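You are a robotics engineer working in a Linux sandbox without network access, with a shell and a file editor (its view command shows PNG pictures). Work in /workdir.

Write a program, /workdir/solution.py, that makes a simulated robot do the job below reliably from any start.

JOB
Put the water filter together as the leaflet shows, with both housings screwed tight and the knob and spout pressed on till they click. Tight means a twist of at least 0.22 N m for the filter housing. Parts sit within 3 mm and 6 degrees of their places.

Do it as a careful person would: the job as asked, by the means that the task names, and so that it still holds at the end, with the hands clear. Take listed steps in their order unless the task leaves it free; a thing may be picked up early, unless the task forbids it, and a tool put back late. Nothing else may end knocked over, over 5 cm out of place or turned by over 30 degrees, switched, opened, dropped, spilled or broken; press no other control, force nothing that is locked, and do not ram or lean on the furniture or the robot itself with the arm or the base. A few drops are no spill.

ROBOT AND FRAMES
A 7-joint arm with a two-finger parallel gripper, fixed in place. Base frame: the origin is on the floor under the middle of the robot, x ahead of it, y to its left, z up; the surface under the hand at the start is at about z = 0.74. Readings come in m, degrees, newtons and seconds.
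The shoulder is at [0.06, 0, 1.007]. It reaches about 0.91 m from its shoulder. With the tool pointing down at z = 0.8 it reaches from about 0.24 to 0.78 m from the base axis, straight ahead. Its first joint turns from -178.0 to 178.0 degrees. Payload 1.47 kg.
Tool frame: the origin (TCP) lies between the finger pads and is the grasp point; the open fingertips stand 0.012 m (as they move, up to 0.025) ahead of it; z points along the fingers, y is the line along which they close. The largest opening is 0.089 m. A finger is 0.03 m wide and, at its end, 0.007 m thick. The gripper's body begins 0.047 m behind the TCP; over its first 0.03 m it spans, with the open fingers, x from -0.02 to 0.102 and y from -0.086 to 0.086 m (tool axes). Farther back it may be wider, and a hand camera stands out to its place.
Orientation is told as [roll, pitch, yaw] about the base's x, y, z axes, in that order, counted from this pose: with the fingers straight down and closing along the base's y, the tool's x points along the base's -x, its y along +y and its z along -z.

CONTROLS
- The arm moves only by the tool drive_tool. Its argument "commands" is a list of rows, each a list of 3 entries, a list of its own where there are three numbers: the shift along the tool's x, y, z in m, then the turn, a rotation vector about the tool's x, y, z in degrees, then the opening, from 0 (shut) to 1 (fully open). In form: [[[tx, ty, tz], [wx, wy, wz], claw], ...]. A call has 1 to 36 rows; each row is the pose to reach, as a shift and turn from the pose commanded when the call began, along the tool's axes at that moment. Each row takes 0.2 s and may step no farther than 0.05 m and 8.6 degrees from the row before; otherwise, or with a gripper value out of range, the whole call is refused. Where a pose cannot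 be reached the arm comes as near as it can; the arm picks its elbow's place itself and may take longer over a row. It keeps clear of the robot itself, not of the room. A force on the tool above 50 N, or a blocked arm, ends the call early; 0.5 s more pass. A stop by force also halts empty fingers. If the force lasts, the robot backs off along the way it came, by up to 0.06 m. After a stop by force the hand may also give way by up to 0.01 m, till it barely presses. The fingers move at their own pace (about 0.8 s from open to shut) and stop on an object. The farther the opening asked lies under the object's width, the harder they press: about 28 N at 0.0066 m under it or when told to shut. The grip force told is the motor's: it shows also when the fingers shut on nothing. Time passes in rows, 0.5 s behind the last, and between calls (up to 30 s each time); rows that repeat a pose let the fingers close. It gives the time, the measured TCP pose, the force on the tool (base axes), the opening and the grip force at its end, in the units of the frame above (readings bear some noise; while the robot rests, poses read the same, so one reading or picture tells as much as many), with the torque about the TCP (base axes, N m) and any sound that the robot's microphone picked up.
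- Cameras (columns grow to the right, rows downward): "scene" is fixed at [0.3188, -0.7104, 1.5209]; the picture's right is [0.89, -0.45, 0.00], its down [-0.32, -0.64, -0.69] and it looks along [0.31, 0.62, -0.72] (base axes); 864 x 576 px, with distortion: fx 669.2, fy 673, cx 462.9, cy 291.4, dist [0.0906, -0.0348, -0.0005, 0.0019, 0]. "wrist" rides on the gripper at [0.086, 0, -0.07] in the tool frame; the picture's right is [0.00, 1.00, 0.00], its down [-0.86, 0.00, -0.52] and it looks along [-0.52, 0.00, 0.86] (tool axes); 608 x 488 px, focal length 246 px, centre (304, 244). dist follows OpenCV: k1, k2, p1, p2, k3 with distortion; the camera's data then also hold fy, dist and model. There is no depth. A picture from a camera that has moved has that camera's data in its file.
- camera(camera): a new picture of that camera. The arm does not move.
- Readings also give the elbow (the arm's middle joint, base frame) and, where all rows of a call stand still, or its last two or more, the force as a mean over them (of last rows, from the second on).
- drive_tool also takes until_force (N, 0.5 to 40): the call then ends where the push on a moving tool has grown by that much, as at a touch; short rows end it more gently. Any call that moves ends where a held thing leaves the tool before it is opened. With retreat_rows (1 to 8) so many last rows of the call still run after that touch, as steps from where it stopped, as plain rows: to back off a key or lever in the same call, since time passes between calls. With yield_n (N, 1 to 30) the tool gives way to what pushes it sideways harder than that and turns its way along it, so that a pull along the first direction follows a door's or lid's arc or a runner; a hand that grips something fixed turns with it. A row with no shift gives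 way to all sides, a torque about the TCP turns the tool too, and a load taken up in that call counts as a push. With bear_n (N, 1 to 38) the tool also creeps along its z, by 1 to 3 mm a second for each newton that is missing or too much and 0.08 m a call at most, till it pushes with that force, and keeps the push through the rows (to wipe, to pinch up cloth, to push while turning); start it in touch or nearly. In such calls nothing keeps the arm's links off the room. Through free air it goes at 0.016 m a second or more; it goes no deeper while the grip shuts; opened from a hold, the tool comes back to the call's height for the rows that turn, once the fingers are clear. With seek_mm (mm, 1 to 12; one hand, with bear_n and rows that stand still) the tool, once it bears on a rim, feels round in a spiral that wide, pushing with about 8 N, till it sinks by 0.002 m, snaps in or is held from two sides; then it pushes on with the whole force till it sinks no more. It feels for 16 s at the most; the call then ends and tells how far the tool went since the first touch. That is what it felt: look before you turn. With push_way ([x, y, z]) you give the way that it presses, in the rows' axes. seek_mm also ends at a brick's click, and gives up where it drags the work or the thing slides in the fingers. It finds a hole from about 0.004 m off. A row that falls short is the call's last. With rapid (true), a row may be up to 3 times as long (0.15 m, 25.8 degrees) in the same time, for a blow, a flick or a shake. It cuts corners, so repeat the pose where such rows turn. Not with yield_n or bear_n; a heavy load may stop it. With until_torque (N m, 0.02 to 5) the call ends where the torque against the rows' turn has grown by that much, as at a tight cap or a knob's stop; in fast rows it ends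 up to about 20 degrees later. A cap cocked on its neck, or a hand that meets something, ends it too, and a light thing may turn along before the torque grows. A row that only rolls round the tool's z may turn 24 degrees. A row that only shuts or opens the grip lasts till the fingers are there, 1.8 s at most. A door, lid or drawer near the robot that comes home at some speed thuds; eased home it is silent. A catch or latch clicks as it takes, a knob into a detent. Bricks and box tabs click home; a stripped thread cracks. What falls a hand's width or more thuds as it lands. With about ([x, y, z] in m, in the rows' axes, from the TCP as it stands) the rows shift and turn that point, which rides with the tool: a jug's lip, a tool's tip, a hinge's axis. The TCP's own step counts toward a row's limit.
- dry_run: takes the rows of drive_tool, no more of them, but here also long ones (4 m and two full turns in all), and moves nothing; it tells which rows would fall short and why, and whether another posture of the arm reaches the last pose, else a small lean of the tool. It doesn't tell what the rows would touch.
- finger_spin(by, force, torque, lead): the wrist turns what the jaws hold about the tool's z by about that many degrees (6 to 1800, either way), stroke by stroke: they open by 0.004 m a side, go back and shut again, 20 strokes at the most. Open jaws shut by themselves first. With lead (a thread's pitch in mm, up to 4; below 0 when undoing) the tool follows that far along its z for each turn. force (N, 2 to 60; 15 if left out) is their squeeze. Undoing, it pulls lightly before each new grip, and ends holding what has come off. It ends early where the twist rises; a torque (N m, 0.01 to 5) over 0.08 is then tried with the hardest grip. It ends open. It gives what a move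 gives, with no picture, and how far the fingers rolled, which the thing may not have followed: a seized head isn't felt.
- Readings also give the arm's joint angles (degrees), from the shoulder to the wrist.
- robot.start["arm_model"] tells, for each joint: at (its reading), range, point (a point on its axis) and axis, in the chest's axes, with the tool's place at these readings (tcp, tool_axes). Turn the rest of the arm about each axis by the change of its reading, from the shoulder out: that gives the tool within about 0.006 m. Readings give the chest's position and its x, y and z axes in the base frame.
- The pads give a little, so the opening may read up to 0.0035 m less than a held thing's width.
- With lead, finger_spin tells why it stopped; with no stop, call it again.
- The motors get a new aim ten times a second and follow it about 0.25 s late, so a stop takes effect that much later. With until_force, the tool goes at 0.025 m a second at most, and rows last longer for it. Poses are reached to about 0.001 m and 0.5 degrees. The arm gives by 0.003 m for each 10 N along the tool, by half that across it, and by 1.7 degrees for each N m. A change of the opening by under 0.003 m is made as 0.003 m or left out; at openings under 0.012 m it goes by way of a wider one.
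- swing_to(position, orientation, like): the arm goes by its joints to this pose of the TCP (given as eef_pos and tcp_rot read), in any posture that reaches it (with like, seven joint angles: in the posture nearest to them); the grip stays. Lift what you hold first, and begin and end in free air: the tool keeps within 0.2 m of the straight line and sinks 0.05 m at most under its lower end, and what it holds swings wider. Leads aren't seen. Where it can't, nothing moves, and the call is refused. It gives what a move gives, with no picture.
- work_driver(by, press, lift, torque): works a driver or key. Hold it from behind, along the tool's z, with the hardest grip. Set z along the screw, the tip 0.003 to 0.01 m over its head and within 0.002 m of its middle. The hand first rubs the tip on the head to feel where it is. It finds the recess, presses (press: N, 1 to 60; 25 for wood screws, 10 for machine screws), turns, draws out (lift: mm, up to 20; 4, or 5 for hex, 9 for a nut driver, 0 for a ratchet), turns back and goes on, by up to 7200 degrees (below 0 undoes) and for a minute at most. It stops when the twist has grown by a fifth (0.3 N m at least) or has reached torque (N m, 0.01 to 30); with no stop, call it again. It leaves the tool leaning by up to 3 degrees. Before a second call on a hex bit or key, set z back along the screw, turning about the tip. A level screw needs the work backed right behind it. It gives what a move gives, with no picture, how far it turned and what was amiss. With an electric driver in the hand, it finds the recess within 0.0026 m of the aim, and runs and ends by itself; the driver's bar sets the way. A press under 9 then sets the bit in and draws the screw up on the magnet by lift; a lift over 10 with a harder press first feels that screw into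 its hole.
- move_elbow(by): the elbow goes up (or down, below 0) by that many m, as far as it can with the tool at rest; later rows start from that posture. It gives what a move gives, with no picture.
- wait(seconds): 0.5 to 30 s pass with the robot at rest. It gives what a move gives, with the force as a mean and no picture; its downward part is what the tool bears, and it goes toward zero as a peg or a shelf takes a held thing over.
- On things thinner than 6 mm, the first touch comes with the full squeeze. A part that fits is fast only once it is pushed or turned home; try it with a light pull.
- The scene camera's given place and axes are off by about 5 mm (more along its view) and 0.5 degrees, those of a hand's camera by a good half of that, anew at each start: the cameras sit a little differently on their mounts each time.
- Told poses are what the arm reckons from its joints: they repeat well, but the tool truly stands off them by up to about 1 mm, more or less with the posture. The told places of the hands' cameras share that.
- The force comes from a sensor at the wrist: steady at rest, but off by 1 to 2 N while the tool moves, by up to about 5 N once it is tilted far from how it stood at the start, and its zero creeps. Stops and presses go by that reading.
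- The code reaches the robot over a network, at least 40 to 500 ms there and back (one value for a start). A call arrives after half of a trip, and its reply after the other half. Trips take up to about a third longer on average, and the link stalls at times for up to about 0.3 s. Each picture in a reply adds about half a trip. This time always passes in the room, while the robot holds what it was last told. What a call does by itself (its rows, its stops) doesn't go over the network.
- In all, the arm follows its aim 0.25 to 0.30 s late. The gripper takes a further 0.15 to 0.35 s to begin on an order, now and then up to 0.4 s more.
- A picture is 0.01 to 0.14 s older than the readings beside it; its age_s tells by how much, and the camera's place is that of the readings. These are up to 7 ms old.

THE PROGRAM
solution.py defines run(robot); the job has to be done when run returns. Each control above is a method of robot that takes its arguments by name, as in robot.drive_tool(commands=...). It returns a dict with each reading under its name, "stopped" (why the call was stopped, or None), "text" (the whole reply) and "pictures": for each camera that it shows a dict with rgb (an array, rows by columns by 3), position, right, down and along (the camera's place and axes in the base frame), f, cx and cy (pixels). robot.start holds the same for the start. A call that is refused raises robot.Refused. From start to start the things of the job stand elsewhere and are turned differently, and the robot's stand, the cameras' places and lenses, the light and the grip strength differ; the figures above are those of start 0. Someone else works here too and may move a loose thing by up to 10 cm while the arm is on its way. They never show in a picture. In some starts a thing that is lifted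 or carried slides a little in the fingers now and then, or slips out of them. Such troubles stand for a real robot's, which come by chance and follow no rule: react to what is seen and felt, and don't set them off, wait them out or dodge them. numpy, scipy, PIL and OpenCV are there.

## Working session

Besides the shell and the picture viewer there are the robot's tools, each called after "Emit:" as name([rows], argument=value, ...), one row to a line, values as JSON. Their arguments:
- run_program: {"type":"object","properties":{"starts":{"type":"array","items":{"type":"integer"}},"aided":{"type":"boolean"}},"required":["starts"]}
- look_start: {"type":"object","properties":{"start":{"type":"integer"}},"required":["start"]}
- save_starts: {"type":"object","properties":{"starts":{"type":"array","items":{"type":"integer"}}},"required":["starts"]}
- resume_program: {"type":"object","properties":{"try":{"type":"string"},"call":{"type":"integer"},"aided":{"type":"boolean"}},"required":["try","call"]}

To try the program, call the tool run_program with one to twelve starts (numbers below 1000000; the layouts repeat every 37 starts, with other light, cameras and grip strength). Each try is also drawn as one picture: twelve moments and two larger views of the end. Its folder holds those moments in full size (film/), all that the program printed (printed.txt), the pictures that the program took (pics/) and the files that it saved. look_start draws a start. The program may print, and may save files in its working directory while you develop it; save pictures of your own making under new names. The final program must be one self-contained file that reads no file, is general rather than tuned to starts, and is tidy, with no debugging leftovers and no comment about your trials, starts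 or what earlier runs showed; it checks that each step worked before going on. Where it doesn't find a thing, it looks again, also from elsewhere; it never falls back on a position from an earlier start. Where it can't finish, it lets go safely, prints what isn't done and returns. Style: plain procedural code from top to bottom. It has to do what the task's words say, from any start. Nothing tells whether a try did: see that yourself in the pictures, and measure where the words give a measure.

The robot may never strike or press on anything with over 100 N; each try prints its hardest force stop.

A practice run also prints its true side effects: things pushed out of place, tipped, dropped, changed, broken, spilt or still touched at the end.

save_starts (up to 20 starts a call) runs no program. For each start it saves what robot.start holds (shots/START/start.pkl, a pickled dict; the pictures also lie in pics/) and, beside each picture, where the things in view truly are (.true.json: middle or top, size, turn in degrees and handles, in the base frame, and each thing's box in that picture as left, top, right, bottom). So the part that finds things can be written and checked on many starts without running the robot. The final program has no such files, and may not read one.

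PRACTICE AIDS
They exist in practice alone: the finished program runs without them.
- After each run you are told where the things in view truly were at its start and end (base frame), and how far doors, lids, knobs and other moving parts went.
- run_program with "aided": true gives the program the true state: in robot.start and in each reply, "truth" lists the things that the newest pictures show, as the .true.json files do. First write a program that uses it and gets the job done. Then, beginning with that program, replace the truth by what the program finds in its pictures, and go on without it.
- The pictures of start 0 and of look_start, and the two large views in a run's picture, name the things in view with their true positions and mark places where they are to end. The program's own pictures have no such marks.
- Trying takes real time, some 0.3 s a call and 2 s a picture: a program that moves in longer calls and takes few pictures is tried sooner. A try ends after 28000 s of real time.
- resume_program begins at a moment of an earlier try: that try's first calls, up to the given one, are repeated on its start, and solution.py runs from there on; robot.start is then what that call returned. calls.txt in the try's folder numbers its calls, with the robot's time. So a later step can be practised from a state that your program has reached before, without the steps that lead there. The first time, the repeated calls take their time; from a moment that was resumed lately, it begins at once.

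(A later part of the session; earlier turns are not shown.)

Emit:
run_program(starts=[0,1,2,3,4,5,6,7,8,9,10,11], aided=true)

```text
start 0: the program ran to its end; ended at 14 s after 12 calls; force stops 0; side effects: none; picture: runs/015_start0/film.png
truly, at the start (base frame, m): sealing ring middle [0.59, -0.345, 0.754], turned -90.0 degrees; white filter cartridge middle [0.515, -0.017, 0.787], turned 167.0 degrees; sealing ring middle [0.59, -0.435, 0.754], turned -90.0 degrees; black filter cartridge middle [0.803, -0.045, 0.787], turned 32.0 degrees; filter housing middle [0.764, 0.11, 0.768], turned 89.0 degrees; filter housing middle [0.531, 0.176, 0.768], turned -22.0 degrees; spout middle [0.767, -0.08, 0.751], turned -67.0 degrees; tap knob middle [0.736, -0.208, 0.751], turned 24.0 degrees
truly, at the end (base frame, m): sealing ring middle [0.59, -0.345, 0.754], turned -90.0 degrees; white filter cartridge middle [0.515, -0.017, 0.787], turned 167.0 degrees; sealing ring middle [0.59, -0.435, 0.754], turned -90.0 degrees; black filter cartridge middle [0.803, -0.045, 0.787], turned 32.0 degrees; filter housing middle [0.764, 0.11, 0.768], turned 89.0 degrees; filter housing middle [0.531, 0.176, 0.768], turned -22.0 degrees; spout middle [0.767, -0.08, 0.751], turned -67.0 degrees; tap knob middle [0.736, -0.208, 0.751], turned 24.0 degrees

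start 1: the program ran to its end; ended at 19 s after 12 calls; force stops 0; side effects: none; picture: runs/015_start1/film.png
truly, at the start (base frame, m): sealing ring middle [0.59, -0.345, 0.754], turned -90.0 degrees; white filter cartridge middle [0.549, -0.167, 0.787], turned 101.0 degrees; sealing ring middle [0.59, -0.435, 0.754], turned -90.0 degrees; black filter cartridge middle [0.474, -0.069, 0.787], turned 168.0 degrees; filter housing middle [0.701, 0.079, 0.768], turned 50.0 degrees; filter housing middle [0.736, 0.319, 0.768], turned -104.0 degrees; spout middle [0.775, -0.029, 0.751], turned -20.0 degrees; tap knob middle [0.768, -0.496, 0.751], turned 83.0 degrees
truly, at the end (base frame, m): sealing ring middle [0.59, -0.345, 0.754], turned -90.0 degrees; white filter cartridge middle [0.549, -0.167, 0.787], turned 101.0 degrees; sealing ring middle [0.59, -0.435, 0.754], turned -90.0 degrees; black filter cartridge middle [0.474, -0.069, 0.787], turned 168.0 degrees; filter housing middle [0.701, 0.079, 0.768], turned 50.0 degrees; filter housing middle [0.736, 0.319, 0.768], turned -104.0 degrees; spout middle [0.775, -0.029, 0.751], turned -20.0 degrees

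start 2: the program ran to its end; ended at 16 s after 12 calls; force stops 0; side effects: none; picture: runs/015_start2/film.png
truly, at the start (base frame, m): sealing ring middle [0.54, -0.145, 0.754], turned -90.0 degrees; white filter cartridge middle [0.61, 0.457, 0.787], turned 7.0 degrees; sealing ring middle [0.54, -0.235, 0.754], turned -90.0 degrees; black filter cartridge middle [0.444, 0.148, 0.787], turned 8.0 degrees; filter housing middle [0.418, 0.331, 0.768], turned 84.0 degrees; filter housing middle [0.785, 0.455, 0.768], turned 69.0 degrees; spout middle [0.623, -0.139, 0.751], turned 126.0 degrees; tap knob middle [0.698, 0.062, 0.751], turned 27.0 degrees
truly, at the end (base frame, m): sealing ring middle [0.54, -0.145, 0.754], turned -90.0 degrees; white filter cartridge middle [0.61, 0.457, 0.787], turned 7.0 degrees; sealing ring middle [0.54, -0.235, 0.754], turned -90.0 degrees; black filter cartridge middle [0.444, 0.148, 0.787], turned 8.0 degrees; filter housing middle [0.418, 0.331, 0.768], turned 84.0 degrees; filter housing middle [0.785, 0.455, 0.768], turned 69.0 degrees; spout middle [0.623, -0.139, 0.751], turned 126.0 degrees; tap knob middle [0.698, 0.062, 0.751], turned 27.0 degrees

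start 3: the program ran to its end; ended at 16 s after 12 calls; force stops 0; side effects: none; picture: runs/015_start3/film.png
truly, at the start (base frame, m): sealing ring middle [0.54, -0.145, 0.754], turned -90.0 degrees; white filter cartridge middle [0.452, 0.28, 0.787], turned 52.0 degrees; sealing ring middle [0.54, -0.235, 0.754], turned -90.0 degrees; black filter cartridge middle [0.74, 0.474, 0.787], turned 136.0 degrees; filter housing middle [0.473, 0.118, 0.768], turned -157.0 degrees; filter housing middle [0.674, 0.311, 0.768], turned -90.0 degrees; spout middle [0.666, 0.111, 0.751], turned 108.0 degrees; tap knob middle [0.677, -0.036, 0.751], turned 14.0 degrees
truly, at the end (base frame, m): sealing ring middle [0.54, -0.145, 0.754], turned -90.0 degrees; white filter cartridge middle [0.452, 0.28, 0.787], turned 52.0 degrees; sealing ring middle [0.54, -0.235, 0.754], turned -90.0 degrees; black filter cartridge middle [0.74, 0.474, 0.787], turned 136.0 degrees; filter housing middle [0.473, 0.118, 0.768], turned -157.0 degrees; filter housing middle [0.674, 0.311, 0.768], turned -90.0 degrees; spout middle [0.666, 0.111, 0.751], turned 108.0 degrees; tap knob middle [0.677, -0.036, 0.751], turned 14.0 degrees

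start 4: the program ran to its end; ended at 14 s after 12 calls; force stops 0; side effects: none; picture: runs/015_start4/film.png
truly, at the start (base frame, m): sealing ring middle [0.541, -0.103, 0.754], turned -86.0 degrees; white filter cartridge middle [0.521, 0.537, 0.787], turned 0.0 degrees; sealing ring middle [0.539, -0.189, 0.754], turned -92.0 degrees; black filter cartridge middle [0.671, 0.38, 0.787], turned -77.0 degrees; filter housing middle [0.462, 0.329, 0.768], turned 162.0 degrees; filter housing middle [0.766, 0.121, 0.768], turned 172.0 degrees; spout middle [0.524, 0.135, 0.752], turned -129.0 degrees; tap knob middle [0.678, -0.231, 0.751], turned 18.0 degrees
truly, at the end (base frame, m): sealing ring middle [0.541, -0.103, 0.754], turned -86.0 degrees; white filter cartridge middle [0.521, 0.537, 0.787], turned 0.0 degrees; sealing ring middle [0.539, -0.189, 0.754], turned -92.0 degrees; black filter cartridge middle [0.671, 0.38, 0.787], turned -77.0 degrees; filter housing middle [0.462, 0.329, 0.768], turned 162.0 degrees; filter housing middle [0.766, 0.121, 0.768], turned 172.0 degrees; spout middle [0.524, 0.135, 0.752], turned -129.0 degrees; tap knob middle [0.678, -0.231, 0.751], turned 18.0 degrees

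start 5: the program ran to its end; ended at 14 s after 12 calls; force stops 0; side effects: none; picture: runs/015_start5/film.png
truly, at the start (base frame, m): sealing ring middle [0.539, -0.201, 0.754], turned -90.0 degrees; white filter cartridge middle [0.63, 0.441, 0.787], turned -48.0 degrees; sealing ring middle [0.54, -0.285, 0.754], turned -90.0 degrees; black filter cartridge middle [0.517, 0.089, 0.787], turned -128.0 degrees; filter housing middle [0.714, -0.001, 0.768], turned -105.0 degrees; filter housing middle [0.656, 0.329, 0.768], turned 179.0 degrees; spout middle [0.47, -0.093, 0.751], turned -93.0 degrees; tap knob middle [0.795, -0.146, 0.751], turned 158.0 degrees
truly, at the end (base frame, m): sealing ring middle [0.539, -0.201, 0.754], turned -90.0 degrees; white filter cartridge middle [0.63, 0.441, 0.787], turned -48.0 degrees; sealing ring middle [0.54, -0.285, 0.754], turned -90.0 degrees; black filter cartridge middle [0.517, 0.089, 0.787], turned -128.0 degrees; filter housing middle [0.714, -0.001, 0.768], turned -105.0 degrees; filter housing middle [0.656, 0.329, 0.768], turned 179.0 degrees; spout middle [0.47, -0.093, 0.751], turned -93.0 degrees; tap knob middle [0.795, -0.146, 0.751], turned 158.0 degrees

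start 6: the program ran to its end; ended at 14 s after 12 calls; force stops 0; side effects: none; picture: runs/015_start6/film.png
truly, at the start (base frame, m): sealing ring middle [0.59, -0.195, 0.754], turned -90.0 degrees; white filter cartridge middle [0.551, 0.449, 0.787], turned -64.0 degrees; sealing ring middle [0.59, -0.285, 0.754], turned -90.0 degrees; black filter cartridge middle [0.567, 0.073, 0.787], turned 164.0 degrees; filter housing middle [0.462, 0.078, 0.768], turned 131.0 degrees; filter housing middle [0.695, 0.303, 0.768], turned -16.0 degrees; spout middle [0.73, -0.2, 0.751], turned 80.0 degrees; tap knob middle [0.554, -0.075, 0.751], turned 34.0 degrees
truly, at the end (base frame, m): sealing ring middle [0.59, -0.195, 0.754], turned -90.0 degrees; white filter cartridge middle [0.551, 0.449, 0.787], turned -64.0 degrees; sealing ring middle [0.59, -0.285, 0.754], turned -90.0 degrees; black filter cartridge middle [0.567, 0.073, 0.787], turned 164.0 degrees; filter housing middle [0.462, 0.078, 0.768], turned 131.0 degrees; filter housing middle [0.695, 0.303, 0.768], turned -16.0 degrees; spout middle [0.73, -0.2, 0.751], turned 80.0 degrees; tap knob middle [0.554, -0.075, 0.751], turned 34.0 degrees

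start 7: the program ran to its end; ended at 15 s after 12 calls; force stops 0; side effects: none; picture: runs/015_start7/film.png
truly, at the start (base frame, m): sealing ring middle [0.587, -0.148, 0.754], turned -91.0 degrees; white filter cartridge middle [0.54, 0.068, 0.787], turned -16.0 degrees; sealing ring middle [0.59, -0.235, 0.754], turned -90.0 degrees; black filter cartridge middle [0.515, 0.292, 0.787], turned -51.0 degrees; filter housing middle [0.822, 0.25, 0.768], turned 86.0 degrees; filter housing middle [0.563, 0.452, 0.768], turned -27.0 degrees; spout middle [0.569, -0.078, 0.75], turned -132.0 degrees; tap knob middle [0.813, -0.206, 0.751], turned -111.0 degrees
truly, at the end (base frame, m): sealing ring middle [0.587, -0.148, 0.754], turned -91.0 degrees; white filter cartridge middle [0.54, 0.068, 0.787], turned -16.0 degrees; sealing ring middle [0.59, -0.235, 0.754], turned -90.0 degrees; black filter cartridge middle [0.515, 0.292, 0.787], turned -51.0 degrees; filter housing middle [0.822, 0.25, 0.768], turned 86.0 degrees; filter housing middle [0.563, 0.452, 0.768], turned -27.0 degrees; spout middle [0.569, -0.078, 0.75], turned -132.0 degrees; tap knob middle [0.813, -0.206, 0.751], turned -111.0 degrees

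start 8: the program ran to its end; ended at 16 s after 12 calls; force stops 0; side effects: none; picture: runs/015_start8/film.png
truly, at the start (base frame, m): sealing ring middle [0.541, -0.15, 0.754], turned -89.0 degrees; white filter cartridge middle [0.555, 0.324, 0.787], turned 87.0 degrees; sealing ring middle [0.541, -0.229, 0.754], turned -89.0 degrees; black filter cartridge middle [0.521, 0.225, 0.787], turned -164.0 degrees; filter housing middle [0.678, 0.481, 0.768], turned 60.0 degrees; filter housing middle [0.683, 0.226, 0.768], turned -87.0 degrees; spout middle [0.701, 0.054, 0.751], turned 66.0 degrees; tap knob middle [0.612, -0.114, 0.751], turned 172.0 degrees
truly, at the end (base frame, m): sealing ring middle [0.541, -0.15, 0.754], turned -89.0 degrees; white filter cartridge middle [0.555, 0.324, 0.787], turned 87.0 degrees; sealing ring middle [0.541, -0.229, 0.754], turned -89.0 degrees; black filter cartridge middle [0.521, 0.225, 0.787], turned -164.0 degrees; filter housing middle [0.678, 0.481, 0.768], turned 60.0 degrees; filter housing middle [0.683, 0.226, 0.768], turned -87.0 degrees; spout middle [0.701, 0.054, 0.751], turned 66.0 degrees; tap knob middle [0.612, -0.114, 0.751], turned 172.0 degrees

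start 9: the program ran to its end; ended at 15 s after 12 calls; force stops 0; side effects: none; picture: runs/015_start9/film.png
truly, at the start (base frame, m): sealing ring middle [0.539, -0.098, 0.754], turned -90.0 degrees; white filter cartridge middle [0.747, 0.107, 0.787], turned -143.0 degrees; sealing ring middle [0.54, -0.185, 0.754], turned -90.0 degrees; black filter cartridge middle [0.553, 0.344, 0.787], turned -129.0 degrees; filter housing middle [0.588, 0.56, 0.768], turned 54.0 degrees; filter housing middle [0.697, 0.386, 0.768], turned 71.0 degrees; spout middle [0.393, 0.089, 0.751], turned 64.0 degrees; tap knob middle [0.713, -0.251, 0.751], turned -173.0 degrees
truly, at the end (base frame, m): sealing ring middle [0.539, -0.098, 0.754], turned -90.0 degrees; white filter cartridge middle [0.747, 0.107, 0.787], turned -143.0 degrees; sealing ring middle [0.54, -0.185, 0.754], turned -90.0 degrees; black filter cartridge middle [0.553, 0.344, 0.787], turned -129.0 degrees; filter housing middle [0.588, 0.56, 0.768], turned 54.0 degrees; filter housing middle [0.697, 0.386, 0.768], turned 71.0 degrees; spout middle [0.393, 0.089, 0.751], turned 64.0 degrees; tap knob middle [0.713, -0.251, 0.751], turned -173.0 degrees

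start 10: the program ran to its end; ended at 16 s after 12 calls; force stops 0; side effects: none; picture: runs/015_start10/film.png
truly, at the start (base frame, m): sealing ring middle [0.64, -0.195, 0.754], turned -90.0 degrees; white filter cartridge middle [0.737, 0.34, 0.787], turned -71.0 degrees; sealing ring middle [0.64, -0.285, 0.754], turned -90.0 degrees; black filter cartridge middle [0.657, 0.273, 0.787], turned -96.0 degrees; filter housing middle [0.478, 0.112, 0.768], turned 148.0 degrees; filter housing middle [0.847, 0.14, 0.768], turned 138.0 degrees; spout middle [0.756, -0.061, 0.751], turned 62.0 degrees; tap knob middle [0.625, 0.065, 0.751], turned 36.0 degrees
truly, at the end (base frame, m): sealing ring middle [0.64, -0.195, 0.754], turned -90.0 degrees; white filter cartridge middle [0.737, 0.34, 0.787], turned -71.0 degrees; sealing ring middle [0.64, -0.285, 0.754], turned -90.0 degrees; black filter cartridge middle [0.657, 0.273, 0.787], turned -96.0 degrees; filter housing middle [0.478, 0.112, 0.768], turned 148.0 degrees; filter housing middle [0.847, 0.14, 0.768], turned 138.0 degrees; spout middle [0.756, -0.061, 0.751], turned 62.0 degrees; tap knob middle [0.625, 0.065, 0.751], turned 36.0 degrees

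start 11: the program ran to its end; ended at 13 s after 12 calls; force stops 0; side effects: none; picture: runs/015_start11/film.png
truly, at the start (base frame, m): sealing ring middle [0.54, -0.295, 0.754], turned -90.0 degrees; white filter cartridge middle [0.543, 0.145, 0.787], turned 6.0 degrees; sealing ring middle [0.54, -0.385, 0.754], turned -90.0 degrees; black filter cartridge middle [0.524, 0.207, 0.787], turned -166.0 degrees; filter housing middle [0.522, 0.312, 0.768], turned 104.0 degrees; filter housing middle [0.676, 0.177, 0.768], turned 167.0 degrees; spout middle [0.469, -0.031, 0.751], turned 74.0 degrees; tap knob middle [0.568, -0.458, 0.751], turned -93.0 degrees
truly, at the end (base frame, m): sealing ring middle [0.54, -0.295, 0.754], turned -90.0 degrees; white filter cartridge middle [0.543, 0.145, 0.787], turned 6.0 degrees; sealing ring middle [0.54, -0.385, 0.754], turned -90.0 degrees; black filter cartridge middle [0.524, 0.207, 0.787], turned -166.0 degrees; filter housing middle [0.522, 0.312, 0.768], turned 104.0 degrees; filter housing middle [0.676, 0.177, 0.768], turned 167.0 degrees; spout middle [0.469, -0.031, 0.751], turned 74.0 degrees; tap knob middle [0.568, -0.458, 0.751], turned -93.0 degrees
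```

```bash
cd /workdir; python3 - <<'E'
import pickle,numpy as np,cv2
ims=[]
for s,i in((1,1),(5,1),(6,2),(7,2),(10,1),(11,2)):
    L=pickle.load(open(f'runs/015_start{s}/log.pkl','rb'));ims.append(L[i]['pic']['rgb'])
cv2.imwrite('/tmp/a.png',np.vstack([np.hstack(ims[i:i+3]) for i in (0,3)])[...,::-1])
print(L[0]['truth'].keys() if isinstance(L[0]['truth'],dict) else L[1]['truth'][-1])
E
```

```text
{'name': 'tap knob', 'centre': [0.568, -0.458, 0.751], 'size': [0.03, 0.03, 0.022], 'yaw': -93.0, 'tilt': 0, 'foot_top_z': [0.74, 0.762]}
```

View /tmp/a.png

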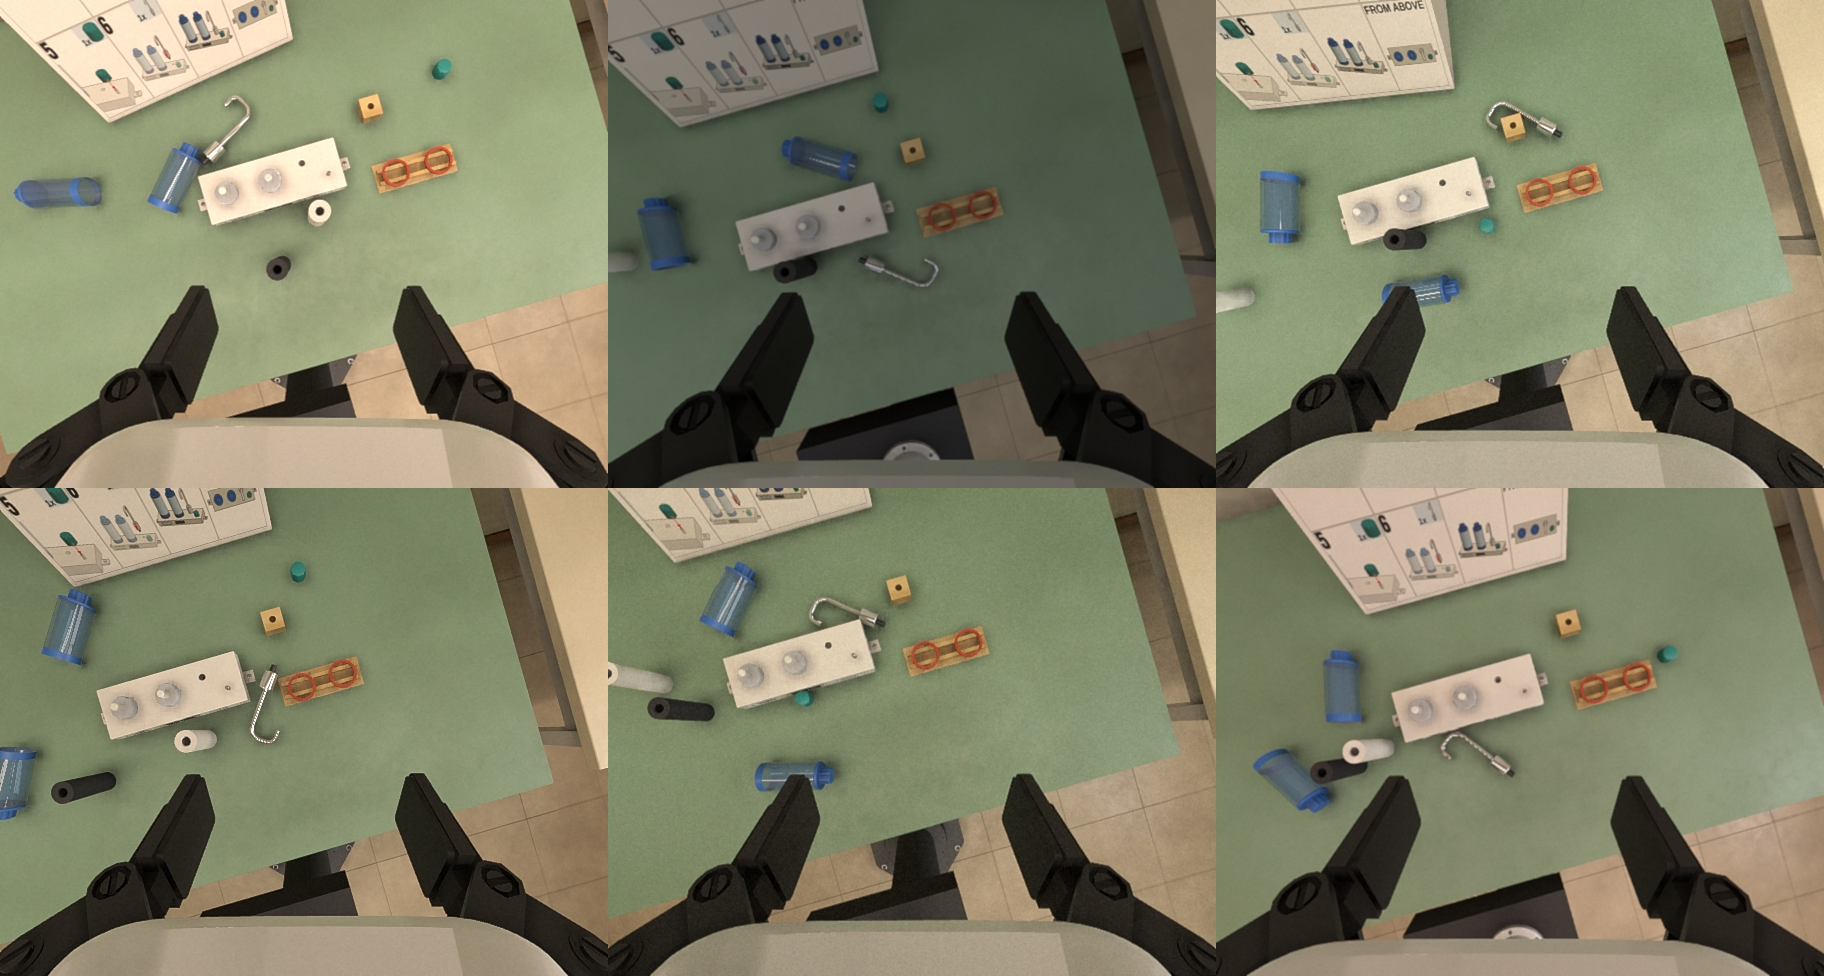

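```bash
cd /workdir; cat > /tmp/col.py <<'E'
import pickle,numpy as np,cv2
np.set_printoptions(precision=2,suppress=True,linewidth=200)
import matplotlib;matplotlib.use('Agg');import matplotlib.pyplot as plt
fig,ax=plt.subplots(2,3,figsize=(18,11))
for k,s in enumerate(range(12)):
    L=pickle.load(open(f'runs/015_start{s}/log.pkl','rb'))
    meds=[np.median(l['pic']['rgb'][100:290,100:500].reshape(-1,3),0) for l in L];print(s,*meds)
    if s in(1,5,11):
        j=(1,5,11).index(s);ref=np.median(meds,0)
        im=np.concatenate([cv2.GaussianBlur(l['pic']['rgb'].astype('f4'),(0,0),.7)[:290,60:480].reshape(-1,3) for l in L[1:3]])
        g=np.log((im+8)/(ref+8));a,b,l=g[:,0]-g[:,1],g[:,2]-g[:,1],g.mean(1)
        c=np.clip(im/im.max(),0,1)
        ax[0,j].scatter(a,b,c=c,s=2);ax[1,j].scatter(a,l,c=c,s=2)
        for x in ax[:,j]: x.grid();x.set_facecolor('#ffe0ff')
plt.tight_layout();plt.savefig('/tmp/a.png',dpi=90)
E
python3 /tmp/col.py
```

```text
Traceback (most recent call last):
  File "/tmp/col.py", line 3, in <module>
    import matplotlib;matplotlib.use('Agg');import matplotlib.pyplot as plt
    ^^^^^^^^^^^^^^^^^
ModuleNotFoundError: No module named 'matplotlib'
```

```bash
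cd /workdir; cat > /tmp/col.py <<'E'
import pickle,numpy as np,cv2
np.set_printoptions(precision=2,suppress=True,linewidth=200)
def plot(x,y,c,yr):
    im=np.full((480,560,3),(255,225,255),np.uint8)
    fx=lambda v:((np.asarray(v)+1.2)/2.8*560).astype(int).clip(0,559);fy=lambda v:((yr[1]-np.asarray(v))/(yr[1]-yr[0])*480).astype(int).clip(0,479)
    for v in np.arange(-2,2,.2):
        v=round(v,1);im[:,fx(v)]=200;im[fy(v)]=200;cv2.putText(im,str(v),(int(fx(v)),475),0,.35,(0,0,0));cv2.putText(im,str(v),(2,int(fy(v))),0,.35,(0,0,0))
    for d in(0,1): im[fy(y),(fx(x)+d).clip(0,559)]=c
    return im
out=[]
for k,s in enumerate(range(12)):
    L=pickle.load(open(f'runs/015_start{s}/log.pkl','rb'))
    meds=[np.median(l['pic']['rgb'][100:290,100:500].reshape(-1,3),0) for l in L];print(s,*meds)
    if s in(1,5,11):
        ref=np.median(meds,0)
        im=np.concatenate([cv2.GaussianBlur(l['pic']['rgb'].astype('f4'),(0,0),.7)[:285,60:470].reshape(-1,3) for l in L[1:3]])
        g=np.log(im/ref*.9+.1);a,b,l=g[:,0]-g[:,1],g[:,2]-g[:,1],g.mean(1)
        c=np.clip(im/im.max(),0,1)*255
        out.append(np.vstack([plot(a,b,c,(-.8,1.2)),plot(a,l,c,(-1.6,1))]))
cv2.imwrite('/tmp/a.png',np.hstack(out)[...,::-1])
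E
python3 /tmp/col.py
```

```text
0 [116. 128. 100.] [113. 132. 103.] [113. 132. 103.] [112. 127. 102.]
1 [159. 165. 127.] [157. 166. 126.] [164. 174. 133.] [159. 161. 123.]
2 [135. 154. 124.] [127. 146. 117.] [131. 150. 120.] [127. 142. 114.]
3 [132. 142. 108.] [132. 143. 107.] [133. 144. 108.] [141. 152. 115.]
4 [124. 139. 103.] [121. 137. 100.] [125. 142. 104.] [133. 148. 110.]
5 [71. 81. 65.] [78. 90. 73.] [68. 79. 64.] [75. 84. 69.]
6 [149. 160. 122.] [129. 144. 110.] [140. 155. 118.] [137. 151. 117.]
7 [126. 133. 100.] [120. 131.  98.] [128. 138. 104.] [132. 139. 105.]
8 [133. 139. 105.] [132. 140. 106.] [138. 147. 111.] [140. 149. 114.]
9 [139. 145. 110.] [126. 133. 100.] [133. 140. 106.] [137. 143. 108.]
10 [132. 142. 109.] [130. 141. 106.] [130. 141. 106.] [140. 146. 110.]
11 [131. 134. 103.] [119. 127.  98.] [125. 133. 102.] [141. 147. 116.]
```

View /tmp/a.png

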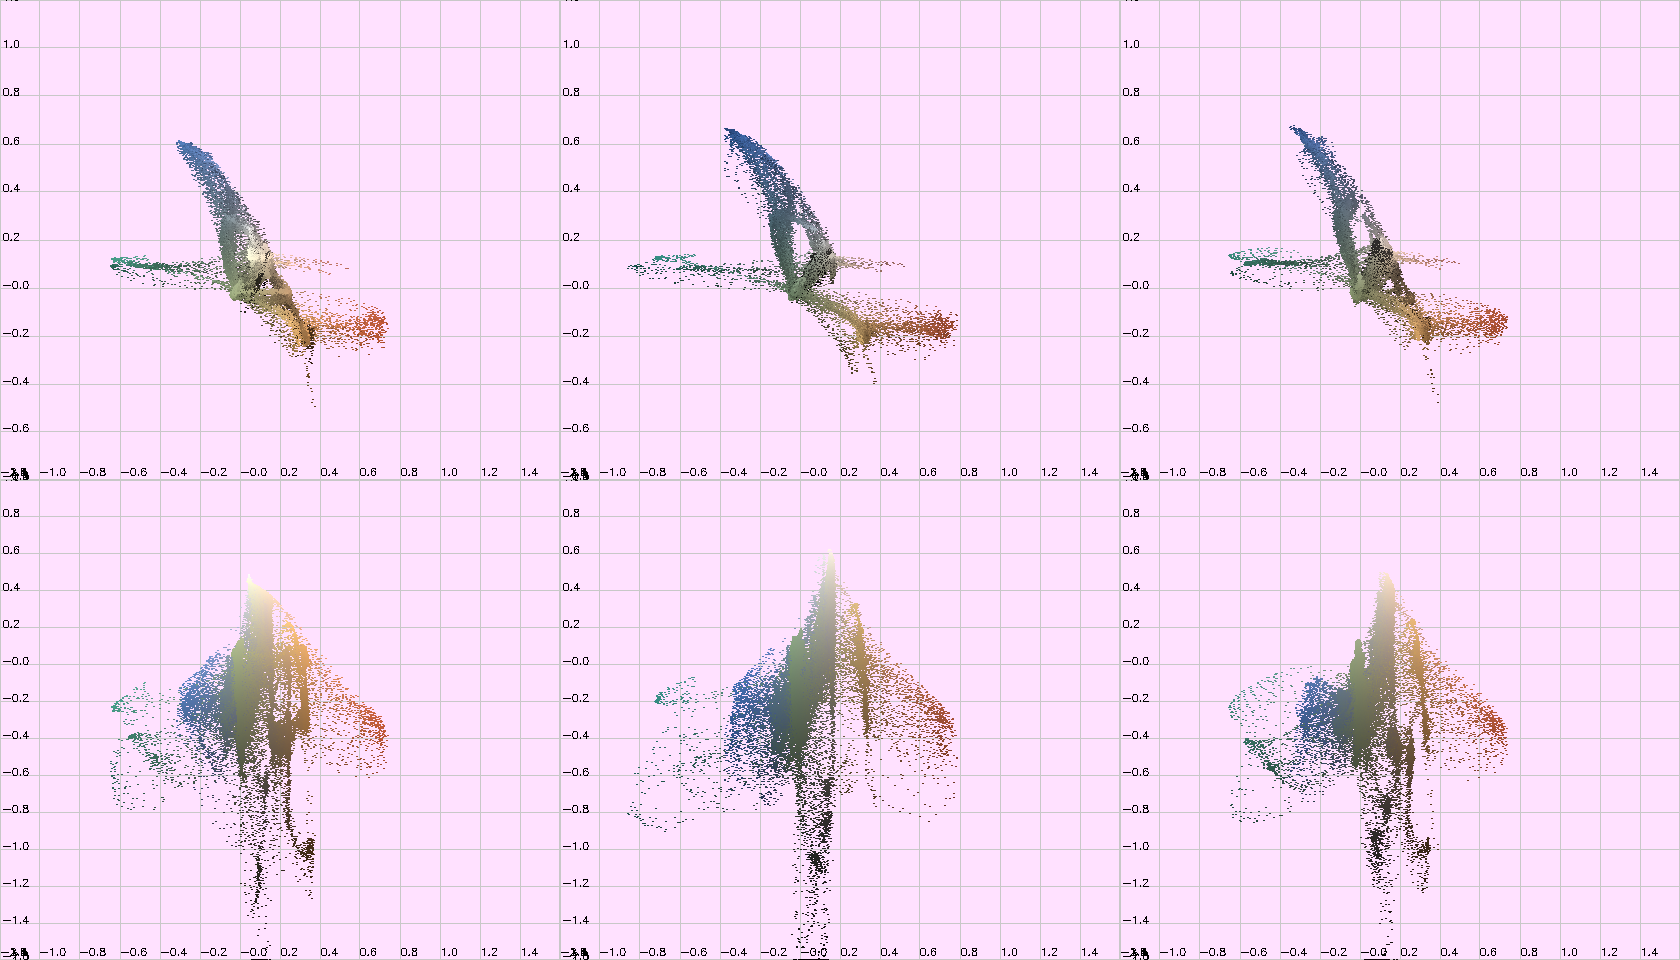

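```bash
cd /workdir; python3 - <<'E'
import pickle,numpy as np,cv2
from scipy.optimize import least_squares
np.set_printoptions(precision=3,suppress=True)
def go(s,uv,stand=None):
    p=pickle.load(open(f'shots/{s}/start.pkl','rb'))['pictures']['scene']
    K=np.array([[p['f'],0,p['cx']],[0,p.get('fy',p['f']),p['cy']],[0,0,1]]);C=np.c_[p['right'],p['down'],p['along']]
    n=cv2.undistortPoints(np.array(uv,float)[:,None],K,np.array(p.get('dist',[0]*5),float))[:,0]
    def pts(x):
        c,s_=np.cos(x[2]),np.sin(x[2]);R=np.array([[c,-s_,0],[s_,c,0],[0,0,1]]);w,d,h=x[3:6]
        P=[[d,w/2,h],[d,-w/2,h],[0,-w/2,0],[0,w/2,0]]
        return np.array(P)@R.T+[x[0],x[1],.74],R
    def res(x):
        q=(pts(x)[0]-p['position'])@C;return (q[:,:2]/q[:,2:]-n[:4]).ravel()*p['f']
    r=least_squares(res,[.85,0,0,.4,.1,.26]);print(s,r.x,np.abs(r.fun).max())
    for e in n[4:]:
        d=C@np.r_[e,1];P=p['position']+d*(.74-p['position'][2])/d[2];print('  stand',(P-[r.x[0],r.x[1],.74])@pts(r.x)[1])
go(0,[(640,39),(811,184),(666,342),(543,187),(770,317)])
k=1.5
go(3,np.array([(39,521-384),(196,444-384),(258,553-384),(139,660-384),(69,630-384)])*k)
go(25,np.array([(979-576,773-768),(1125-576,836-768),(1003-576,983-768),(916-576,887-768),(1078-576,965-768)])*k)
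go(13,np.array([(664-576,97),(835-576,51),(873-576,170),(733-576,241)])*k)
E
```

```text
0 [ 0.901 -0.064 -0.103  0.413  0.147  0.253] 1.8301630296159999
  stand [ 0.177 -0.218  0.   ]
3 [ 0.794  0.104 -0.22   0.419  0.151  0.26 ] 0.8179489512040456
  stand [0.186 0.213 0.   ]
25 [0.798 0.035 0.001 0.401 0.196 0.268] 10.004019667535491
  stand [ 0.161 -0.226  0.   ]
13 [ 0.848 -0.005 -0.09   0.42   0.14   0.274] 3.9050237556284793
```

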